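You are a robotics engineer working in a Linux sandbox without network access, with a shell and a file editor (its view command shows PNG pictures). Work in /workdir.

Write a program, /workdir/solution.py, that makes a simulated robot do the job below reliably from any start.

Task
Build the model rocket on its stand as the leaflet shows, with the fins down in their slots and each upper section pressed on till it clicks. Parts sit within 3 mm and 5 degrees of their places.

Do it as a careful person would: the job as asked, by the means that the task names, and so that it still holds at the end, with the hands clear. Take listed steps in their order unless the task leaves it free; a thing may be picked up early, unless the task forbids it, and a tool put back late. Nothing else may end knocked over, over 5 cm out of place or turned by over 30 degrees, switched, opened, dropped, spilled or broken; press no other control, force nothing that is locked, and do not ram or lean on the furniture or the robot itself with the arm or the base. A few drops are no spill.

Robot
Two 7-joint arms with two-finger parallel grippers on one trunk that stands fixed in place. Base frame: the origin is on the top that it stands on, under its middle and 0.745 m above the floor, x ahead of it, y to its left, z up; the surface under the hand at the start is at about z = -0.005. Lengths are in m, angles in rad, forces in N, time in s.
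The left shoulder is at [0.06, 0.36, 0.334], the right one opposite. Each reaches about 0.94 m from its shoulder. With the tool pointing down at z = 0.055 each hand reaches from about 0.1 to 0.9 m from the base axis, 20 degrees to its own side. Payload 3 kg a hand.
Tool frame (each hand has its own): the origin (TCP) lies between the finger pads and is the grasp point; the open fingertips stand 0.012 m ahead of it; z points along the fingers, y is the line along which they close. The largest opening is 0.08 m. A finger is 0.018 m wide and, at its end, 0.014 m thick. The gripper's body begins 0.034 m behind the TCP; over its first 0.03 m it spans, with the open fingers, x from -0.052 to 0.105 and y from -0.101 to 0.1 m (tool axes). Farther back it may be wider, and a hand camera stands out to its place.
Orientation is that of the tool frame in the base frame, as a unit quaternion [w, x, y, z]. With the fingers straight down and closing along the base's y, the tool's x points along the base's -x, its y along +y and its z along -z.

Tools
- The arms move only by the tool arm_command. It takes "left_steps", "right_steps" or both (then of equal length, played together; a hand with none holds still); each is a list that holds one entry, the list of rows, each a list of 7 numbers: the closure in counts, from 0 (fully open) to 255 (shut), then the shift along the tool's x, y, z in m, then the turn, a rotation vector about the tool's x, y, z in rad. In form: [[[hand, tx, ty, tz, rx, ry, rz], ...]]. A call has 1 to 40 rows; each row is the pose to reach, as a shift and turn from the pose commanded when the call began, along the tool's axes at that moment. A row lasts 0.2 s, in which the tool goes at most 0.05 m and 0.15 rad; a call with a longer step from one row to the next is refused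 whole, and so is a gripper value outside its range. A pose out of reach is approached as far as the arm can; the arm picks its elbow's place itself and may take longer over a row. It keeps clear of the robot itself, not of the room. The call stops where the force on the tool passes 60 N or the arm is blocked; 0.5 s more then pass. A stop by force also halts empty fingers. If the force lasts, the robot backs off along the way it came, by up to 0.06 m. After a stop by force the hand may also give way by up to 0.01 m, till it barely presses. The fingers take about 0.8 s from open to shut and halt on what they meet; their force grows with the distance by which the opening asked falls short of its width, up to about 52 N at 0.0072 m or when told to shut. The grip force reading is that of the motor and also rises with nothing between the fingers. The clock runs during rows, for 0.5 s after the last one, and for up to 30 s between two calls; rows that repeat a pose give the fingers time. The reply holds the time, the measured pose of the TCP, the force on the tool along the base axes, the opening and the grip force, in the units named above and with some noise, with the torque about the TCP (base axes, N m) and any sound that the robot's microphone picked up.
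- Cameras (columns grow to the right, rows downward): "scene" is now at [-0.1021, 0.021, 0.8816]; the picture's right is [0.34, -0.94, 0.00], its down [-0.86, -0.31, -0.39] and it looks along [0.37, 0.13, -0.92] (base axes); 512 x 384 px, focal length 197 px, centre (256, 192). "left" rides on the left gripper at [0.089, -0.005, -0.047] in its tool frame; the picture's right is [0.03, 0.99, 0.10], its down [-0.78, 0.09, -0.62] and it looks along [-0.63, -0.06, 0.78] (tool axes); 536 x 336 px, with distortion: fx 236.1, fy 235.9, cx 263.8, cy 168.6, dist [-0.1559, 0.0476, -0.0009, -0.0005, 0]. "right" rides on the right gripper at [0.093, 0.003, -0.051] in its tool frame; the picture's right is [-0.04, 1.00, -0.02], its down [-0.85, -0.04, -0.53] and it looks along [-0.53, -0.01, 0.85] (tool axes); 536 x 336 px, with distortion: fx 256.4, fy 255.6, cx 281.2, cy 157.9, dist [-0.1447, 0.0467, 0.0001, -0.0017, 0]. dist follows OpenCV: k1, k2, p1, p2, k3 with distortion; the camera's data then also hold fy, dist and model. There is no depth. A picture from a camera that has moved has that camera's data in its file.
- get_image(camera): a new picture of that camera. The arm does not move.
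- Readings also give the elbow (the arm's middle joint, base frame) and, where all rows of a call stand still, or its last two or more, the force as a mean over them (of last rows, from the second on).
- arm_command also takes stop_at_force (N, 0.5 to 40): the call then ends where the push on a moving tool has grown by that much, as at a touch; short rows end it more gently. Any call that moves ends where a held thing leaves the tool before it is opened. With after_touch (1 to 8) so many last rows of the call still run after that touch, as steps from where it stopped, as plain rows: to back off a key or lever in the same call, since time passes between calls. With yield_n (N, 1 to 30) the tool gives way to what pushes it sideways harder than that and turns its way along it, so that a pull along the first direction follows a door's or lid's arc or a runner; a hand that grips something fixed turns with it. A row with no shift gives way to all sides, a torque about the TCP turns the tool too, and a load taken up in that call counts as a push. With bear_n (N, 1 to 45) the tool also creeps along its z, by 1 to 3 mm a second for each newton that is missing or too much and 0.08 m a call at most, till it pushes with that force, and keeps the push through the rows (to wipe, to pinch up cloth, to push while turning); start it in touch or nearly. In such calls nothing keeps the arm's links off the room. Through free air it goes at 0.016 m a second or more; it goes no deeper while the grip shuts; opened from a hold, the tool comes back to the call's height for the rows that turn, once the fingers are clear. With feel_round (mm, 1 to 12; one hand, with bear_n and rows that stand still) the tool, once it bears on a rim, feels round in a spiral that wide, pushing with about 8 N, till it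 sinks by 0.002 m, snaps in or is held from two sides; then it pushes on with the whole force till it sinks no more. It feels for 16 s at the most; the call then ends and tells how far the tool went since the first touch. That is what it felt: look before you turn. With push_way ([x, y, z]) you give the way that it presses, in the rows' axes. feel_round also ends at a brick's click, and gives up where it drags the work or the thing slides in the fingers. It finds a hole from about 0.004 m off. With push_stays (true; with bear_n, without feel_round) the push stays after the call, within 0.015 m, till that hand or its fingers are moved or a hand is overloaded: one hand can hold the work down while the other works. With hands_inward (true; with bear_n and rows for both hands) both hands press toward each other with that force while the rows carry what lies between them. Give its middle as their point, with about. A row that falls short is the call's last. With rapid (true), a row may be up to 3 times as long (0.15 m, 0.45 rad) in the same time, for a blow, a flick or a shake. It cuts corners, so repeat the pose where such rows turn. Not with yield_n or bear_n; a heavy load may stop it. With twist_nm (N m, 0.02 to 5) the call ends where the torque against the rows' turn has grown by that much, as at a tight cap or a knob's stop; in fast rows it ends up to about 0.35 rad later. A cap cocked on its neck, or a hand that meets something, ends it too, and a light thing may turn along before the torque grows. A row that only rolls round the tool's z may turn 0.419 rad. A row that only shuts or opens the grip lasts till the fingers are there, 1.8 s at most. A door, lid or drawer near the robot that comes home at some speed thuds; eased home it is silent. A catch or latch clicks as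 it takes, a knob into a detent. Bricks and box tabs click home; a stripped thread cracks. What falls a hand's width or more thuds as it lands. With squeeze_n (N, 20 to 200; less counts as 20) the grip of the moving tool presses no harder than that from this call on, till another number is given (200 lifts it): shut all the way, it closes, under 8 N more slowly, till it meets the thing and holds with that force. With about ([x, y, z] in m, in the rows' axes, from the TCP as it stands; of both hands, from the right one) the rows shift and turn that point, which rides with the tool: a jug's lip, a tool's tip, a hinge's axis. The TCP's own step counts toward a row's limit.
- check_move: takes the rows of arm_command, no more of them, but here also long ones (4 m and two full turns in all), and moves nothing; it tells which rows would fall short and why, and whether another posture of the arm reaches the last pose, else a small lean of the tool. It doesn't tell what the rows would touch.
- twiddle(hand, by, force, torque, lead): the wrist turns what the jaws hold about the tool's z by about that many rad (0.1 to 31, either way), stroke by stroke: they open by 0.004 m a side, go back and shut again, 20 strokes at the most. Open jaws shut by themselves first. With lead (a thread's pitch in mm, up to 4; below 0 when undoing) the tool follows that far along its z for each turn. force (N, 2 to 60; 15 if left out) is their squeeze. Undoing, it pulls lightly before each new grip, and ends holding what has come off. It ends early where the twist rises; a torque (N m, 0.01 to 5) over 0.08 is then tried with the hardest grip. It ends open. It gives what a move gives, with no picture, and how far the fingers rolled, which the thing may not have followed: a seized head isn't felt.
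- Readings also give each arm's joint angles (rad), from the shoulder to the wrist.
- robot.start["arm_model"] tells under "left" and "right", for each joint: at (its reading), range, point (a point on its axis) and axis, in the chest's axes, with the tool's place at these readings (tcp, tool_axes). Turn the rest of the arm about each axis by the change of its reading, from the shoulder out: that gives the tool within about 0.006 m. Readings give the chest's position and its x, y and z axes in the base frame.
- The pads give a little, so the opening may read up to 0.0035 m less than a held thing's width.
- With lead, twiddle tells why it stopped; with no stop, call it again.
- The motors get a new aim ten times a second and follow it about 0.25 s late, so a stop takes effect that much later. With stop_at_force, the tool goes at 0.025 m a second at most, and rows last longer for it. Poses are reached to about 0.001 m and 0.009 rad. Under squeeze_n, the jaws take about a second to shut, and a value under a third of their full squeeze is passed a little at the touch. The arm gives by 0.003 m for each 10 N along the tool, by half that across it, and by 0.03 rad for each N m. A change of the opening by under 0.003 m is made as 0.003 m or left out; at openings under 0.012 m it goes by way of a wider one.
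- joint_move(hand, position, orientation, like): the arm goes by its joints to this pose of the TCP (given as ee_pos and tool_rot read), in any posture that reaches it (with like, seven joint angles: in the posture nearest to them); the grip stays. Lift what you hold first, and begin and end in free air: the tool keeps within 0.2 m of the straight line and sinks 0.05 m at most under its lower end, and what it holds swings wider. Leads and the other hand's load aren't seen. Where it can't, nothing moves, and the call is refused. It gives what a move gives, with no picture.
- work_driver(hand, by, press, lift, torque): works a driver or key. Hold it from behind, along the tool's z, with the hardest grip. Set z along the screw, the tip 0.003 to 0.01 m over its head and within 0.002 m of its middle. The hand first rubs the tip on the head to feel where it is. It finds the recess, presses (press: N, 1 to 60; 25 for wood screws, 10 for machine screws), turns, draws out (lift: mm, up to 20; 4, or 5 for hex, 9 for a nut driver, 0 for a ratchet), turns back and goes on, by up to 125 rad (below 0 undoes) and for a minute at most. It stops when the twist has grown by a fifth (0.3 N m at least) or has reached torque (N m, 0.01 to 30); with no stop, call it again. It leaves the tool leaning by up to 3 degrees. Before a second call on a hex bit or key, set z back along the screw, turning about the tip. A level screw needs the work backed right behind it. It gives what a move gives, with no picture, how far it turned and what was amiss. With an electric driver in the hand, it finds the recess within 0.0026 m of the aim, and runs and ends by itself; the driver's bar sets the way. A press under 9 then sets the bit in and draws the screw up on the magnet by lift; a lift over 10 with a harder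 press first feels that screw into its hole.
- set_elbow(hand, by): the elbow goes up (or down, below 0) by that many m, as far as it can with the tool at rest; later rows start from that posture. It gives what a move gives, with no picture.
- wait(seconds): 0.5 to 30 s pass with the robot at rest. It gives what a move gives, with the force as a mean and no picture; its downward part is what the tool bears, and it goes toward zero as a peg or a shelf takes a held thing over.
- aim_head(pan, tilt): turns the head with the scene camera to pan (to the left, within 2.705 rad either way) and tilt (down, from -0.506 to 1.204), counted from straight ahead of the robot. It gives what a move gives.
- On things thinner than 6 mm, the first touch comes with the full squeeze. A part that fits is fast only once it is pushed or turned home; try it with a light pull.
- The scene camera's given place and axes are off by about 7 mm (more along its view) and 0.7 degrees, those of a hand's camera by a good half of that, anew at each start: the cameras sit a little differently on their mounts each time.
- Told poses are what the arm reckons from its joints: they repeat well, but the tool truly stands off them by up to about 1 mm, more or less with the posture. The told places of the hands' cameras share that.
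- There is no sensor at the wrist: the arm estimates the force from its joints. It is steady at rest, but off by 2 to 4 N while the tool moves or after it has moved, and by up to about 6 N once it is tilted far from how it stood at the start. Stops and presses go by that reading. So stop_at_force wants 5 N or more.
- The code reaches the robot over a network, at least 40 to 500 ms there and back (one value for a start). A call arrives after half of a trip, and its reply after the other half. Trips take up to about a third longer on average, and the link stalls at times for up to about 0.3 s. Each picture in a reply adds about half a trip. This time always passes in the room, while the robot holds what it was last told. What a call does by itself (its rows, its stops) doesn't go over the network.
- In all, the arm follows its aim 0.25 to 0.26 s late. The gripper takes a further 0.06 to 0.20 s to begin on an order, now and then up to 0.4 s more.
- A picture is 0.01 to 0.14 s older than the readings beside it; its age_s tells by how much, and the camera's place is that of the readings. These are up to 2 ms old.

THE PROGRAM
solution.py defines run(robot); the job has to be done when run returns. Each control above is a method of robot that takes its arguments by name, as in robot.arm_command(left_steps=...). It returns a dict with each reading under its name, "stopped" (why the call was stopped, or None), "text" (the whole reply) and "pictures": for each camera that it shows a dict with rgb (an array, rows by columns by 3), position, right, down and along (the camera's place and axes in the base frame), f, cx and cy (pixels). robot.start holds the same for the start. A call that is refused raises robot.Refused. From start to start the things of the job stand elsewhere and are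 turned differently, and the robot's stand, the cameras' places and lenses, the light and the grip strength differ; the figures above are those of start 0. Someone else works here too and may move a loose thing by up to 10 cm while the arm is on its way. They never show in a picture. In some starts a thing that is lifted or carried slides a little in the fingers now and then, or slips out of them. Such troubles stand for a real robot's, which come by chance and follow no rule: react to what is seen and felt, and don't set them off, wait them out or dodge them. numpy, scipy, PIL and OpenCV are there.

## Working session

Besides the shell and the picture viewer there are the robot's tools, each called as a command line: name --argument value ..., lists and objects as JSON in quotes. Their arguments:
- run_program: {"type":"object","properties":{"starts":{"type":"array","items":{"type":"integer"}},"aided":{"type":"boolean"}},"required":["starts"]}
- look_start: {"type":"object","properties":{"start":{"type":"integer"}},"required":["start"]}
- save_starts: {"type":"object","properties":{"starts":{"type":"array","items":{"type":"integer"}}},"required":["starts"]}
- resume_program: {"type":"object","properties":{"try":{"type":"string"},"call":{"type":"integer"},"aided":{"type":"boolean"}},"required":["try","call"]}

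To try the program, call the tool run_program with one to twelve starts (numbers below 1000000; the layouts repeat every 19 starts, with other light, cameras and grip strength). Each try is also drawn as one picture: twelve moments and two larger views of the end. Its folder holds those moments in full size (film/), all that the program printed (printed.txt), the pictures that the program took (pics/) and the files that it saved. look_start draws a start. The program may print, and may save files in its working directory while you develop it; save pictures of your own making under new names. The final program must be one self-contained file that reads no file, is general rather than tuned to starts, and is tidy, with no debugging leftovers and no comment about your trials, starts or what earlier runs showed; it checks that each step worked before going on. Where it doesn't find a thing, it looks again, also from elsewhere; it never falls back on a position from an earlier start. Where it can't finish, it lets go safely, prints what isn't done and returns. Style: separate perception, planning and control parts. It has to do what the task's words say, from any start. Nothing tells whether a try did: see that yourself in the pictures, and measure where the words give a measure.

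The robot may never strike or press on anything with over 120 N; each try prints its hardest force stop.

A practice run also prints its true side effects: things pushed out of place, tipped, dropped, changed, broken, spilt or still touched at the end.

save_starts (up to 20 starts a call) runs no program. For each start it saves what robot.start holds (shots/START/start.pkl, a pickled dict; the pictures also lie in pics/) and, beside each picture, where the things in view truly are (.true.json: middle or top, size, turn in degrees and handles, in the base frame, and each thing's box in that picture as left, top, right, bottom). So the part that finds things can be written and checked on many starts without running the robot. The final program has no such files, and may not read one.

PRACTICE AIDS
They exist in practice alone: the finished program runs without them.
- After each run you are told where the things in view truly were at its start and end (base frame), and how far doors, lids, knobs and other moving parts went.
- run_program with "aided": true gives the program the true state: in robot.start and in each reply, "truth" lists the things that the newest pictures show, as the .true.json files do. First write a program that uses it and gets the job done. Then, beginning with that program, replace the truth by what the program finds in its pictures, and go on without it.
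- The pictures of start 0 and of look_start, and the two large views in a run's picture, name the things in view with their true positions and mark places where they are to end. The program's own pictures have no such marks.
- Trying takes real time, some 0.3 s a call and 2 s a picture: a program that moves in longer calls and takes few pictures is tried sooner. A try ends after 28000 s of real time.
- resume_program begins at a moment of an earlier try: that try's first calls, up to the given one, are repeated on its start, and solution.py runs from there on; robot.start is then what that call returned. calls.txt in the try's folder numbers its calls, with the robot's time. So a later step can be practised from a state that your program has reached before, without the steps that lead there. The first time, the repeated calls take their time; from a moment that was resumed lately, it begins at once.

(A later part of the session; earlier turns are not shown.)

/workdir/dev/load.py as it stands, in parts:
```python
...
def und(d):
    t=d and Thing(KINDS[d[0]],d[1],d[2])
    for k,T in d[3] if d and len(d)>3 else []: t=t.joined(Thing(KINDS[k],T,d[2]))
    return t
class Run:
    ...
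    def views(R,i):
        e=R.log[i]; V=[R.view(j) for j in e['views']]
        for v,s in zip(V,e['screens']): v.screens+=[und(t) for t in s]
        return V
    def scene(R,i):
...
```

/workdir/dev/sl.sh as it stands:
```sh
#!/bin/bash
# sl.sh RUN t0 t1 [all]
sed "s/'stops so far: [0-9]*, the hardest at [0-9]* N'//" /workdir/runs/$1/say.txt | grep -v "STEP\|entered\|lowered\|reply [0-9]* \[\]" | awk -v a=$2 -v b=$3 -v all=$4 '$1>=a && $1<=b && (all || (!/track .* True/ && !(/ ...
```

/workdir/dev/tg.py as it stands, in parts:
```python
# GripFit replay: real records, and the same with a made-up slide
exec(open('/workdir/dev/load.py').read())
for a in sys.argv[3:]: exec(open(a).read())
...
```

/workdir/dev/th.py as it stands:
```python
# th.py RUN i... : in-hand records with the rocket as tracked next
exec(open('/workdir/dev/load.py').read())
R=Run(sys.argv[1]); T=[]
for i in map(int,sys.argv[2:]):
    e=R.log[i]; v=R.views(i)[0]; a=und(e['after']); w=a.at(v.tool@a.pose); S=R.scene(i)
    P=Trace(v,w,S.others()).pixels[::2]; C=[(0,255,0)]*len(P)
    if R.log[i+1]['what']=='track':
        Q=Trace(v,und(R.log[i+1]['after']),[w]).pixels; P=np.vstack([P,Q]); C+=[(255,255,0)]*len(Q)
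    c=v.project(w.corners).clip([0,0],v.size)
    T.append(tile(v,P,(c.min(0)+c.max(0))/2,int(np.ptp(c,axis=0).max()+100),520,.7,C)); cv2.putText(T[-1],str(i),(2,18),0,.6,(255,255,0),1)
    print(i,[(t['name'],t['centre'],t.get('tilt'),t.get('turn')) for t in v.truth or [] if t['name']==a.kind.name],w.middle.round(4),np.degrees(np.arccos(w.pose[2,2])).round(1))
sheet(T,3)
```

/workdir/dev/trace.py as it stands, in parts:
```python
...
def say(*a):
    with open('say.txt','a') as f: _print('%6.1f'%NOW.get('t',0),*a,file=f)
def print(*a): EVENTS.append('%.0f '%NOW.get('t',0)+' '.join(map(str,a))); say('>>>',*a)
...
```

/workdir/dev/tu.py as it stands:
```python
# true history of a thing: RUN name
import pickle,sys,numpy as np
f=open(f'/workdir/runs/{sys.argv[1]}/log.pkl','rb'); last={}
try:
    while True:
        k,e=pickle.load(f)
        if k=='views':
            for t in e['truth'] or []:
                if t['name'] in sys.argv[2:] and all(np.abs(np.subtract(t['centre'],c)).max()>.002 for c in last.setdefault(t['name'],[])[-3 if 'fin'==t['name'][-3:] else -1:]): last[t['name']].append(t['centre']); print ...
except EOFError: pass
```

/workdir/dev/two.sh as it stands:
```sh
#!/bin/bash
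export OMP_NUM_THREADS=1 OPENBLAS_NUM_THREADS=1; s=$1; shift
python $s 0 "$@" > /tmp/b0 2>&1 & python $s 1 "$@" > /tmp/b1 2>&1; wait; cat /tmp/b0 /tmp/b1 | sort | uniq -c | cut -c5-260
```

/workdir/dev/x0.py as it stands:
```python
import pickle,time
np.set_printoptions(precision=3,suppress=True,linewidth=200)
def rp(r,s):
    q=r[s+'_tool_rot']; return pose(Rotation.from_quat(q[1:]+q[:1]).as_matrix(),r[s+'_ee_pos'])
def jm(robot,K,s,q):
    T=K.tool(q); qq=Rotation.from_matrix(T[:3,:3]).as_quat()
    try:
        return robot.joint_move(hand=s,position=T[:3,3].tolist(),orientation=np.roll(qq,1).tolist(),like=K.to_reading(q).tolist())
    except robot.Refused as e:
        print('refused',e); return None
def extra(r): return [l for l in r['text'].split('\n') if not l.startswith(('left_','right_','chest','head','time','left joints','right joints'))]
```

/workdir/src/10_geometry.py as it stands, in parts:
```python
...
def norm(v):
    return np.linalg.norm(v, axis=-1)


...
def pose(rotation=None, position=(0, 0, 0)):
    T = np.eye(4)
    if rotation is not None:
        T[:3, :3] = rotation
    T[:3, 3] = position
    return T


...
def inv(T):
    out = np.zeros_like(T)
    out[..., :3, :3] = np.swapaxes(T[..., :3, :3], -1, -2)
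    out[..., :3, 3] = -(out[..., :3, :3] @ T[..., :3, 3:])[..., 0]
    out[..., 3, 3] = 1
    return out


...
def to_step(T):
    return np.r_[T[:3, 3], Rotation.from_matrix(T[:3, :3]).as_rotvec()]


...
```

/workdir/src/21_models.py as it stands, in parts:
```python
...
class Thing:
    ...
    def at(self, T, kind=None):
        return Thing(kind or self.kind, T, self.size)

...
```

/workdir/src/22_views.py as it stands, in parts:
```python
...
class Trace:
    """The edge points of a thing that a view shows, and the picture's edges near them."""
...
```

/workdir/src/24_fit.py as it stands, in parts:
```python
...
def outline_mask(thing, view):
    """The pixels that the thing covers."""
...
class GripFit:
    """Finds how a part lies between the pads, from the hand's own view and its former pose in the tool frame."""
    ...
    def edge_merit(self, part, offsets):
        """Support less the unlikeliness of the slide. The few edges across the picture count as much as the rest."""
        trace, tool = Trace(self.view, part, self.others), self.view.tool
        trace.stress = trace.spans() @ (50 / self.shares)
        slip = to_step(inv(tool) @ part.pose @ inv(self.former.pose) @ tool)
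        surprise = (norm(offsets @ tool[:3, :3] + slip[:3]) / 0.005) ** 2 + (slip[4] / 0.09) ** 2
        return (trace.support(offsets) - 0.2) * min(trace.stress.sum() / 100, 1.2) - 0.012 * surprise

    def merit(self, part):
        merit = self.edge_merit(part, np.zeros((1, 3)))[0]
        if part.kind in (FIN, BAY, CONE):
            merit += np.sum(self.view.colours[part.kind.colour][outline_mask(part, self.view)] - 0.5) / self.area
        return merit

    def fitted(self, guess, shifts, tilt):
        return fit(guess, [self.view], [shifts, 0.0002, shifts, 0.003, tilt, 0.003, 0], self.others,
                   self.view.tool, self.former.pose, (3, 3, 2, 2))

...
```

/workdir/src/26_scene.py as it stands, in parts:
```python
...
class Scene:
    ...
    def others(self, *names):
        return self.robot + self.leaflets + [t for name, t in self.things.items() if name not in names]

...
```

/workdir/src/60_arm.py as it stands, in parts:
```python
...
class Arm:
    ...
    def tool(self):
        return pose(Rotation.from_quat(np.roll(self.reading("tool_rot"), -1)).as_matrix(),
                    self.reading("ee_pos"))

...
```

run_program --starts '[58,48,69,53]' --aided true

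```text
start 58: the program ran to its end; ended at 695 s after 420 calls; force stops 0; side effects: none; picture: runs/027_start58/film.png
truly, at the start (base frame, m): rocket fin middle [0.469, 0.379, 0.02], turned -48.0 degrees; rocket fin middle [0.433, 0.347, 0.02], turned -48.0 degrees; rocket fin middle [0.398, 0.316, 0.02], turned -48.0 degrees; body tube middle [0.53, 0.639, 0.013], turned -146.0 degrees; payload bay middle [0.422, 0.539, 0.011], turned -9.0 degrees; nose cone middle [0.497, 0.499, 0.006], turned -99.0 degrees; leaflet middle [0.548, -0.061, 0.117], turned -99.0 degrees; planet carrier middle [0.405, 0.006, 0.004], turned -82.0 degrees; leaflet middle [0.646, 0.379, 0.117], turned -101.0 degrees; fin holder middle [0.434, 0.346, 0.0], turned -138.0 degrees; gearbox bridge middle [0.364, -0.176, -0.005], turned -85.0 degrees; ring gear middle [0.214, 0.088, 0.005], turned -147.0 degrees; printed board case middle [0.919, -0.067, 0.025], turned 174.0 degrees
truly, at the end (base frame, m): rocket stand middle [0.254, 0.54, 0.028], turned 13.0 degrees; fin can middle [0.254, 0.541, 0.055], turned 49.0 degrees; rocket fin middle [0.225, 0.566, 0.051], turned 139.0 degrees; rocket fin middle [0.291, 0.553, 0.051], turned 19.0 degrees; body tube middle [0.254, 0.541, 0.125], turned 106.0 degrees; payload bay middle [0.254, 0.541, 0.195], turned 80.0 degrees; nose cone middle [0.254, 0.541, 0.25], turned 86.0 degrees
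t 695 cpu 77 calls 420 pics 78 pecks [0, 1, 1, 2, 2, 0, 0] grip 28
285 turn_can
475 push_home
574 push_home
660 push_home
689 The rocket is built.

start 48: the program ran to its end; ended at 792 s after 609 calls; force stops 0; side effects: none; picture: runs/027_start48/film.png
truly, at the start (base frame, m): rocket stand middle [0.148, -0.152, 0.03], turned 49.0 degrees; fin can middle [0.231, 0.098, 0.024], turned 73.0 degrees; rocket fin middle [0.304, -0.091, 0.023], turned 20.0 degrees; rocket fin middle [0.323, -0.142, 0.023], turned 20.0 degrees; body tube middle [0.122, 0.097, 0.015], turned 67.0 degrees; payload bay middle [0.249, 0.255, 0.014], turned 144.0 degrees; nose cone middle [0.077, 0.231, 0.009], turned 96.0 degrees; leaflet middle [0.501, -0.038, 0.117], turned -85.0 degrees; leaflet middle [0.628, -0.452, 0.117], turned -92.0 degrees; deck plate middle [0.754, 0.024, 0.015], turned 154.0 degrees; deck trestle middle [0.754, 0.024, 0.001], turned 64.0 degrees; deck nut middle [0.808, -0.014, 0.002], turned 68.0 degrees; gearbox bridge middle [0.48, -0.534, -0.002], turned -108.0 degrees; planet carrier middle [0.406, -0.353, 0.007], turned -46.0 degrees; fin holder middle [0.305, -0.091, 0.004], turned -70.0 degrees; ring gear middle [0.317, -0.42, 0.01], turned -77.0 degrees
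truly, at the end (base frame, m): rocket stand middle [0.148, -0.152, 0.03], turned 49.0 degrees; fin can middle [0.148, -0.151, 0.055], turned 118.0 degrees; rocket fin middle [0.149, -0.115, 0.052], turned 89.0 degrees; rocket fin middle [0.116, -0.168, 0.051], turned -151.0 degrees; rocket fin middle [0.179, -0.17, 0.051], turned -31.0 degrees; body tube middle [0.148, -0.151, 0.12], turned -19.0 degrees; payload bay middle [0.148, -0.151, 0.186], turned 124.0 degrees; nose cone middle [0.148, -0.151, 0.238], turned 75.0 degrees
t 792 cpu 106 calls 609 pics 89 pecks [0, 1, 1, 9, 0, 0, 0] grip 63
468 Trying again: body tube has slipped out of the fingers.
594 Trying again: payload bay has slipped out of the fingers.
716 put_down
740 Trying again: nose cone lies a little otherwise.
786 The rocket is built.

start 69: the program ran to its end; ended at 704 s after 504 calls; force stops 0; side effects: none; picture: runs/027_start69/film.png
truly, at the start (base frame, m): rocket stand middle [0.284, -0.004, 0.03], turned 72.0 degrees; fin can middle [0.149, 0.073, 0.024], turned -164.0 degrees; body tube middle [0.389, 0.302, 0.015], turned -107.0 degrees; payload bay middle [0.236, 0.279, 0.013], turned -128.0 degrees; nose cone middle [0.363, 0.17, 0.008], turned -58.0 degrees; leaflet middle [0.53, -0.149, 0.119], turned -112.0 degrees; leaflet middle [0.643, 0.284, 0.119], turned 121.0 degrees; deck plate middle [0.819, -0.19, 0.012], turned 154.0 degrees
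truly, at the end (base frame, m): rocket stand middle [0.284, -0.004, 0.03], turned 72.0 degrees; fin can middle [0.284, -0.003, 0.057], turned 178.0 degrees; rocket fin middle [0.253, 0.017, 0.053], turned 148.0 degrees; rocket fin middle [0.318, 0.014, 0.053], turned 28.0 degrees; rocket fin middle [0.284, -0.041, 0.053], turned -92.0 degrees; body tube middle [0.284, -0.003, 0.124], turned 19.0 degrees; payload bay middle [0.284, -0.003, 0.193], turned 70.0 degrees; nose cone middle [0.284, -0.003, 0.247], turned 50.0 degrees
t 704 cpu 97 calls 502 pics 76 pecks [0, 2, 0, 0, 0, 0, 0] grip 53
112 Trying again: fin can is not where it was.
249 Looking again: fin can lies a little otherwise.
378 refused
381 refused
593 ['heard: thud']
594 Trying again: nose cone has slipped out of the fingers.
665 slid nose cone [-0.7, 0.8, 68.1]
696 The rocket is built.

start 53: the program ran to its end; ended at 835 s after 621 calls; force stops 0; side effects: none; picture: runs/027_start53/film.png
truly, at the start (base frame, m): rocket stand middle [0.12, -0.12, 0.031], turned -1.0 degrees; fin can middle [0.344, 0.121, 0.025], turned 18.0 degrees; rocket fin middle [0.325, -0.225, 0.023], turned 13.0 degrees; body tube middle [0.261, 0.229, 0.015], turned 126.0 degrees; payload bay middle [0.276, -0.006, 0.014], turned 53.0 degrees; nose cone middle [0.157, 0.065, 0.009], turned -111.0 degrees; leaflet middle [0.567, -0.083, 0.131], turned -88.0 degrees; fin holder middle [0.309, -0.177, 0.002], turned -76.0 degrees; leaflet middle [0.582, -0.523, 0.131], turned -88.0 degrees; planet carrier middle [0.418, -0.381, 0.006], turned -104.0 degrees; ring gear middle [0.291, -0.459, 0.007], turned -49.0 degrees; gearbox bridge middle [0.431, -0.66, -0.003], turned -102.0 degrees
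truly, at the end (base frame, m): rocket stand middle [0.102, -0.167, 0.031], turned -1.0 degrees; fin can middle [0.103, -0.167, 0.059], turned 164.0 degrees; rocket fin middle [0.075, -0.139, 0.055], turned 134.0 degrees; rocket fin middle [0.14, -0.157, 0.055], turned 14.0 degrees; rocket fin middle [0.092, -0.205, 0.055], turned -106.0 degrees; body tube middle [0.103, -0.167, 0.129], turned 39.0 degrees; payload bay middle [0.103, -0.167, 0.201], turned 0.0 degrees; nose cone middle [0.103, -0.167, 0.257], turned 38.0 degrees
t 835 cpu 106 calls 620 pics 104 pecks [0, 1, 25, 0, 1, 0, 0, 0] grip 67
98 TRUE stand moved [-10.0, -56.0, 0.0]
128 Looking again: stand is not where it was.
141 slid fin can [3.1, -1.3, -26.7]
273 slid fin [1.0, -2.2, 142.3]
364 slid fin [-0.5, -4.2, 14.8]
395 TRUE stand moved [-2.0, 1.0, 0.0]
422 Trying again: fin 1 does not go in.
422 put_down
428 slid fin [0.1, 4.7, -2.9]
556 refused
621 slid body tube [5.4, 2.4, 25.5]
634 Looking again: stand is not where it was.
792 slid nose cone [-0.7, 5.3, 167.9]
828 The rocket is built.
```

```bash
cd /workdir && export OMP_NUM_THREADS=1 OPENBLAS_NUM_THREADS=1 && grep -c snap runs/027*/say.txt | tr '\n' ' '; echo; W=120 dev/sl.sh 027_start53 235 430 | grep -v "track"; grep "in_hand" runs/027_start53/say.txt | awk '$1>240 && $1<300 || /SLID/' | cut -c1-100;  python3 dev/tu.py 027_start53 'rocket stand' | cut -c1-80
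```

```text
runs/027_start48/say.txt:3 runs/027_start53/say.txt:3 runs/027_start58/say.txt:3 runs/027_start69/say.txt:3 
 272.6 in_hand 38 fin SLID [5.6, 0.2, -5.4] [-0.2, 8.2, 0.0] clar 1.55 w 0.0036
 272.6   peck [-0.1, -0.3, -0.2] seen [3.0, -3.2, 6.3] miss [-0.6, 0.4, 0.0]
 278.8   peck [2.7, -3.0, 5.0] seen [2.7, -2.3, 4.8] miss [0.2, 0.2, 0.0]
 284.8   peck [2.2, -1.7, 5.1] seen [2.9, -1.7, 5.2] miss [0.3, -0.7, 0.0]
 290.8   peck [1.9, -2.8, 5.0] seen [2.1, -2.8, 4.8] miss [0.3, 0.8, 0.0]
 296.6   peck [3.3, -2.1, 4.9] seen [3.5, -2.0, 4.9] miss [-0.1, -0.6, 0.0]
 302.6   peck [3.6, -2.1, 4.9] seen [3.6, -2.0, 4.8] miss [-0.2, -0.5, 0.0]
 308.4   peck [3.6, -2.0, 4.9] seen [3.6, -2.0, 5.0] miss [-0.2, -0.4, 0.0]
 314.4   peck [3.0, -2.1, 4.7] seen [2.5, -2.2, 4.8] miss [0.1, 0.0, 0.0]
 320.4   peck [2.5, -3.5, 4.9] seen [2.8, -3.3, 5.1] miss [-0.7, 0.8, 0.0]
 327.3   peck [3.4, -2.6, 5.1] seen [3.3, -2.8, 4.7] miss [-0.4, 0.0, 0.0]
 333.3   peck [3.1, -1.9, 5.0] seen [2.9, -2.0, 5.0] miss [0.5, -0.4, 0.0]
 339.3   peck [1.7, -2.1, 5.1] seen [1.8, -1.9, 5.1] miss [1.0, 0.5, 0.0]
 345.3   peck [2.7, -2.7, 4.8] seen [2.8, -2.8, 4.9] miss [-0.3, 0.4, 0.0]
 351.3   peck [2.5, -2.2, 4.9] seen [2.6, -2.3, 4.8] miss [0.4, -0.1, 0.0]
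 357.3   peck [3.8, -2.1, 4.8] seen [3.7, -2.1, 5.0] miss [-0.4, -0.6, 0.0]
 364.5 in_hand 68 fin SLID [-0.1, 0.0, -4.6] [-0.1, 0.8, -0.0] clar 1.51 w 0.0036
 364.5   peck [3.5, -3.4, -2.5] seen [3.4, -3.2, 2.3] miss [-2.4, 0.0, 0.0]
 370.7   peck [3.3, -2.0, 3.2] seen [4.0, -2.8, 2.8] miss [-2.5, -0.4, 0.0]
 376.9   peck [3.9, -2.6, 3.1] seen [3.9, -3.0, 3.0] miss [-2.6, -0.4, 0.0]
 382.8   peck [2.9, -2.1, 2.8] seen [3.5, -3.1, 2.6] miss [-2.6, -0.3, 0.0]
 389.0   peck [2.5, -2.0, 2.9] seen [3.8, -3.2, 2.6] miss [-2.6, -0.3, 0.0]
 395.0    TRUE stand moved [0.108, -0.173, 0.031] [0.106, -0.172, 0.031]
 395.0   peck [2.6, -1.6, 2.5] seen [4.0, -3.1, 2.6] miss [-2.6, -0.3, 0.0]
 400.9   peck [2.9, -2.8, 2.8] seen [3.9, -3.4, 2.7] miss [-2.6, -0.3, 0.0]
 406.8   peck [2.8, -2.3, 2.8] seen [3.9, -3.4, 2.6] miss [-2.7, -0.2, 0.0]
 413.0   peck [2.9, -2.3, 2.9] seen [3.6, -3.3, 2.7] miss [-2.7, -0.1, 0.0]
 419.2   peck [2.6, -1.9, 2.8] seen [3.6, -3.3, 2.5] miss [-2.7, -0.1, 0.0]
 422.5 >>> Trying again: fin 1 does not go in.
 422.5 --- put_down call 330
 427.9 in_hand 88 fin SLID [0.1, 0.1, 4.8] [-0.1, -0.2, 0.0] clar 1.60 w 0.0036
 140.7 in_hand 11 fin can SLID [2.0, 0.2, -1.5] [0.0, -1.5, 0.1] clar 1.09 w 0.0432
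 251.3 in_hand 32 fin  [0.4, 0.4, 0.1] [-0.3, 0.3, 0.0] clar 1.51 w 0.0036
 260.5 in_hand 33 fin  [0.6, 0.3, 0.1] [-0.3, 0.2, 0.0] clar 1.59 w 0.0036
 263.7 in_hand 34 fin  [0.6, 0.4, 0.1] [-0.3, 0.2, 0.0] clar 1.58 w 0.0036
 266.7 in_hand 36 fin  [0.6, 0.4, 0.0] [-0.3, 0.2, 0.0] clar 1.58 w 0.0036
 272.6 in_hand 38 fin SLID [5.6, 0.2, -5.4] [-0.2, 8.2, 0.0] clar 1.55 w 0.0036
 278.8 in_hand 40 fin  [-0.2, 0.1, 0.2] [-0.1, 0.0, -0.0] clar 1.51 w 0.0036
 284.8 in_hand 42 fin  [-0.1, 0.1, 0.2] [-0.1, 0.0, -0.0] clar 1.52 w 0.0036
 290.8 in_hand 44 fin  [-0.2, 0.1, 0.2] [-0.1, 0.0, -0.0] clar 1.52 w 0.0036
 296.6 in_hand 46 fin  [-0.2, 0.1, 0.2] [-0.1, 0.0, -0.0] clar 1.52 w 0.0036
 364.5 in_hand 68 fin SLID [-0.1, 0.0, -4.6] [-0.1, 0.8, -0.0] clar 1.51 w 0.0036
 427.9 in_hand 88 fin SLID [0.1, 0.1, 4.8] [-0.1, -0.2, 0.0] clar 1.60 w 0.0036
 621.4 in_hand 114 body tube SLID [5.6, -0.0, 0.7] [0.0, 1.5, -0.0] clar 1.31 w 0.0432
 628.9 in_hand 116 body tube SLID [-0.8, -0.0, 0.4] [0.0, -0.7, -0.0] clar 1.34 w 0.0432
 792.0 in_hand 141 nose cone SLID [-0.6, 0.1, 2.7] [-0.0, 9.6, -0.0] clar 1.10 w 0.0328
3 rocket stand [0.12, -0.12, 0.031] -1.0 0
98 rocket stand [0.11, -0.176, 0.031] -2.0 0
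383 rocket stand [0.109, -0.174, 0.031] -2.0 0
395 rocket stand [0.106, -0.172, 0.031] -2.0 0
413 rocket stand [0.104, -0.169, 0.031] -1.0 0
428 rocket stand [0.102, -0.167, 0.031] -1.0 0
```

```bash
cd /workdir && export OMP_NUM_THREADS=1 OPENBLAS_NUM_THREADS=1 && sed -i "s/if t\['name'\]==a.kind.name\]/if t['name'].endswith(a.kind.name) and norm(w.middle-t['centre'])<.02]/; s/max()+100/max()+70/" dev/th.py && python3 dev/th.py 027_start53 36 38 46 66 68 80
```

```text
36 [('rocket fin', [0.081, -0.147, 0.117], 1, None)] [ 0.083 -0.15   0.119] 0.0
38 [('rocket fin', [0.082, -0.148, 0.112], 1, None)] [ 0.085 -0.151  0.116] 7.9
46 [('rocket fin', [0.084, -0.149, 0.115], 8, None)] [ 0.087 -0.152  0.119] 0.1
66 [('rocket fin', [0.084, -0.149, 0.115], 8, None)] [ 0.087 -0.152  0.118] 0.1
68 [('rocket fin', [0.084, -0.15, 0.107], 8, None)] [ 0.087 -0.154  0.116] 0.9
80 [('rocket fin', [0.08, -0.144, 0.108], 9, None)] [ 0.083 -0.148  0.116] 0.4
```

View /workdir/v/a.png

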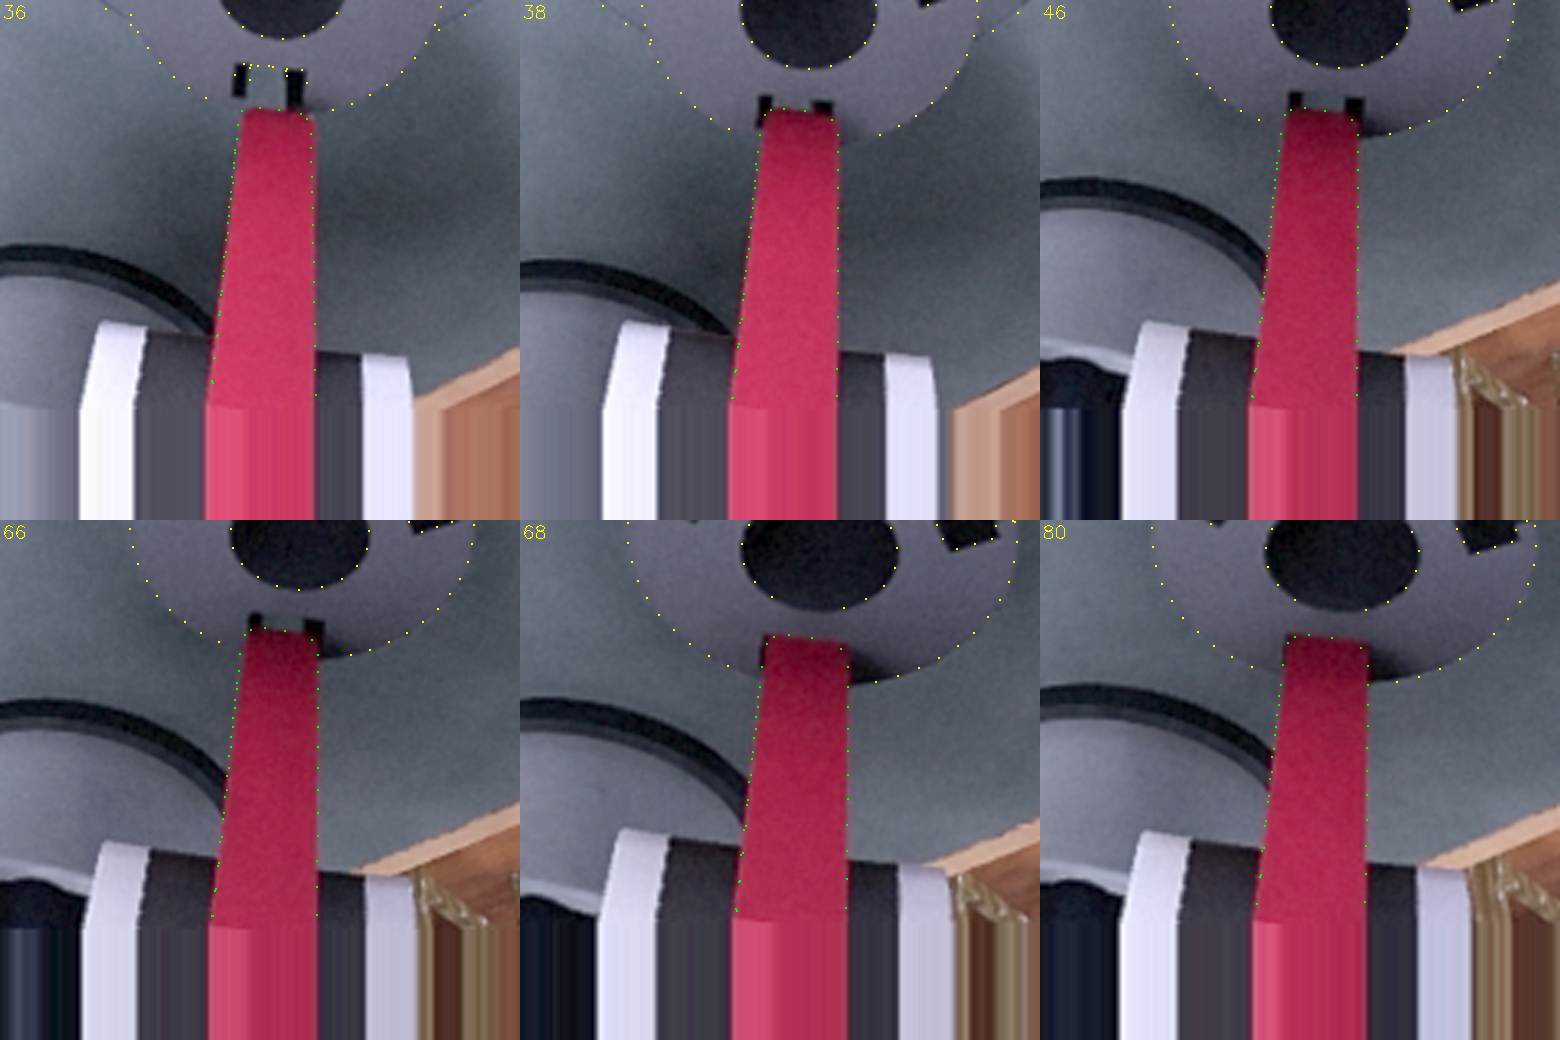

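```bash
cd /workdir && export OMP_NUM_THREADS=1 OPENBLAS_NUM_THREADS=1 && cat > /tmp/a.py <<'E'
exec(open('/workdir/dev/load.py').read())
for f in sorted(glob.glob('runs/02[4-7]*/say.txt'))[int(sys.argv[1])::2]:
    L=[int(l.split('in_hand')[1].split()[0]) for l in open(f) if 'SLID' in l][:7 if '025_start58' not in f else 1]
    if not L: continue
    R=Run(f.split('/')[1])
    for i in L:
        e=R.log[i]; v=R.views(i)[0]; o=R.scene(i).others(); G=GripFit(und(e['before']),v,o); a=und(e['after']); far=a.at(v.tool@a.pose); near=G.fitted(G.former,.0007,.01)
        A,B=Trace(v,far,o),Trace(v,near,o); d=cdist(A.pixels,B.pixels); d=np.r_[d.min(0),d.min(1)]
        x=(outline_mask(far,v)^outline_mask(near,v)).astype(np.uint8)
        tr=[t for t in v.truth if t['name'].endswith(a.kind.name) and norm(far.middle-t['centre'])<.03]
        def err(w): return '%.1f/%+.0f'%(norm(w.middle-tr[0]['centre'])*1000,np.degrees(np.arccos(w.pose[2,2]))-tr[0].get('tilt',0)) if tr else '?'
        s=to_step(inv(v.tool)@far.pose@inv(near.pose)@v.tool); z=np.zeros((1,3))
        print(R.name[1:],i,a.kind.name[-4:],(s[[0,2,4]]*[1000,1000,57]).round(1),'edge %.2f>%.2f all %+.2f'%(G.edge_merit(near,z)[0],G.edge_merit(far,z)[0],G.merit(far)-G.merit(near)),'pts',(d>3).sum(),'xor',cv2.erode(x,np.ones((3,3))).sum(),'err',err(near),'>',err(far))
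E
dev/two.sh /tmp/a.py
```

```text
  1 24_start40 41 fin [-0.1 -0.2 -2.3] edge 0.59>0.73 all +0.15 pts 9 xor 3 err 3.2/+0 > 3.0/+2
  1 24_start44 38 fin [ 1.2  2.1 -2.1] edge 0.24>0.65 all +0.46 pts 34 xor 68 err 4.8/-1 > 3.5/+1
  1 24_start44 52 tube [-1.2  2.2  8.5] edge 0.14>0.63 all +0.49 pts 356 xor 758 err 1.0/-10 > 0.9/-1
  1 24_start51 27 fin [ 0.2 15.3  0.3] edge -0.03>0.39 all +0.70 pts 117 xor 1516 err 14.9/-0 > 1.4/-0
  1 24_start51 33 fin [-0.   3.2  0.2] edge 0.33>0.40 all +0.12 pts 32 xor 150 err 3.4/-1 > 0.8/-1
  1 24_start51 57 tube [ 3.6  1.1 -0.3] edge 0.07>0.39 all +0.32 pts 92 xor 1264 err 4.1/+0 > 0.4/+1
  1 25_start52 50 fin [ 0.9 -2.2 -0.7] edge 0.29>0.70 all +0.44 pts 18 xor 71 err 0.8/+0 > 2.5/+1
  1 25_start52 70  bay [ 1.2 -0.8  1.8] edge 0.40>0.54 all +0.13 pts 23 xor 0 err 1.4/+0 > 2.6/+1
  1 25_start55 23 fin [ 1.2 -1.3 -1.1] edge 0.64>0.75 all +0.11 pts 4 xor 10 err 2.5/-1 > 4.1/+0
  1 25_start55 75  bay [ 2.  -0.2 -0.4] edge 0.19>0.52 all +0.35 pts 299 xor 819 err 0.9/-0 > 1.4/-1
  1 25_start58 64 tube [-12.5  -5.5   0.7] edge 0.09>0.47 all +0.38 pts 296 xor 9008 err 13.7/+0 > 0.2/+0
  1 25_start75 56 tube [-0.8 -0.6 -0.6] edge 0.37>0.52 all +0.15 pts 2 xor 46 err 1.4/-0 > 0.4/-1
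  1 25_start75 62  bay [ 0.7 -0.8  0.6] edge 0.49>0.58 all +0.09 pts 74 xor 0 err 0.7/-0 > 0.7/+0
  1 25_start75 72 cone [ 0.4 -1.1  0.2] edge 0.48>0.60 all +0.12 pts 21 xor 0 err 0.6/-1 > 1.4/-1
  1 27_start53 11  can [ 2.2 -1.7 -1.4] edge 0.28>0.38 all +0.10 pts 0 xor 0 err 4.1/+0 > 6.7/+1
  1 27_start53 114 tube [5.7 0.6 0.4] edge 0.18>0.46 all +0.28 pts 308 xor 8013 err 5.0/-0 > 1.2/+0
  1 27_start53 116 tube [-0.8 -0.7 -1. ] edge 0.48>0.58 all +0.10 pts 325 xor 1130 err 1.8/+0 > 0.9/+1
  1 27_start53 141 cone [-0.8  5.5  9.4] edge 0.15>0.62 all +0.55 pts 219 xor 1776 err 10.4/-10 > 2.3/-1
  1 27_start53 38 fin [ 0.4 -2.3  7.9] edge 0.46>0.73 all +0.28 pts 4 xor 0 err 3.4/-1 > 6.0/+7
  1 27_start53 68 fin [-0.4 -4.2  0.8] edge 0.35>0.76 all +0.43 pts 10 xor 176 err 6.8/-8 > 9.9/-7
  1 27_start53 88 fin [-0.1  4.4 -0.1] edge 0.32>0.78 all +0.50 pts 17 xor 159 err 9.1/-9 > 5.9/-9
  1 27_start58 62 tube [-1.   0.4  1.1] edge 0.42>0.60 all +0.18 pts 61 xor 28 err 1.0/-1 > 0.6/-0
  1 27_start69 83 cone [-0.2  0.3  2.8] edge 0.45>0.58 all +0.15 pts 17 xor 32 err 1.0/-2 > 0.7/+0
```

```bash
cd /workdir && wc -l src/*.py && ls runs | tail -20 && cat dev/build.sh && grep -n "class GripFit" -A140 src/24_fit.py
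```

```text
    15 src/00_head.py
   118 src/10_geometry.py
   162 src/20_shapes.py
   196 src/21_models.py
   176 src/22_views.py
    65 src/23_calib.py
   124 src/24_fit.py
   313 src/25_find.py
   190 src/26_scene.py
    96 src/40_kin.py
   280 src/42_space.py
   466 src/44_plan.py
   176 src/60_arm.py
   186 src/64_body.py
   434 src/70_job.py
  2997 total
022_start35
022_start36
022_start50
023_start40
023_start44
023_start49
023_start51
024_start40
024_start44
024_start49
024_start51
025_start52
025_start55
025_start58
025_start75
026_start58
027_start48
027_start53
027_start58
027_start69
#!/bin/bash
# usage: dev/build.sh extra files...
cd /workdir
{ cat src/*.py; if [ $# -gt 0 ]; then cat dev/x0.py; echo; sed -n '/^def tile/,/imwrite/p' dev/load.py; cat "$@"; fi; } > solution.py
python3 -c "exec(open('/workdir/solution.py').read())"
87:class GripFit:
88-    """Finds how a part lies between the pads, from the hand's own view and its former pose in the tool frame."""
89-
90-    def __init__(self, part, view, others):
91-        self.view, self.others, self.former = view, others, part.at(view.tool @ part.pose)
92-        self.shares = np.maximum(Trace(view, self.former, others).spans().sum(0), 3)
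93-        self.area = max(outline_mask(self.former, view).sum(), 1)
94-
95-    def edge_merit(self, part, offsets):
96-        """Support less the unlikeliness of the slide. The few edges across the picture count as much as the rest."""
97-        trace, tool = Trace(self.view, part, self.others), self.view.tool
98-        trace.stress = trace.spans() @ (50 / self.shares)
99-        slip = to_step(inv(tool) @ part.pose @ inv(self.former.pose) @ tool)
100-        surprise = (norm(offsets @ tool[:3, :3] + slip[:3]) / 0.005) ** 2 + (slip[4] / 0.09) ** 2
101-        return (trace.support(offsets) - 0.2) * min(trace.stress.sum() / 100, 1.2) - 0.012 * surprise
102-
103-    def merit(self, part):
104-        merit = self.edge_merit(part, np.zeros((1, 3)))[0]
105-        if part.kind in (FIN, BAY, CONE):
106-            merit += np.sum(self.view.colours[part.kind.colour][outline_mask(part, self.view)] - 0.5) / self.area
107-        return merit
108-
109-    def fitted(self, guess, shifts, tilt):
110-        return fit(guess, [self.view], [shifts, 0.0002, shifts, 0.003, tilt, 0.003, 0], self.others,
111-                   self.view.tool, self.former.pose, (3, 3, 2, 2))
112-
113-    def solve(self):
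114-        """The part in the tool frame, and whether it has slid."""
115-        tool, former = self.view.tool, self.former
116-        offsets = lattice([0.014, 0, 0.014], 0.001) @ tool[:3, :3].T
117-        guesses = [former.at(T @ former.pose) for T in tool @ turn("y", np.arange(-12, 13) * 0.04) @ inv(tool)]
118-        guesses = [part.at(shift(offsets[self.edge_merit(part, offsets).argmax()]) @ part.pose) for part in guesses]
119-        far = max((self.fitted(part, 0.004, 0.1) for part in sorted(guesses, key=self.merit)[-4:]), key=self.merit)
120-        near = self.fitted(former, 0.0007, 0.01)
121-        slid = self.merit(far) > self.merit(near) + 0.09
122-        return former.at(inv(tool) @ (far if slid else near).pose), slid
123-
124-
```

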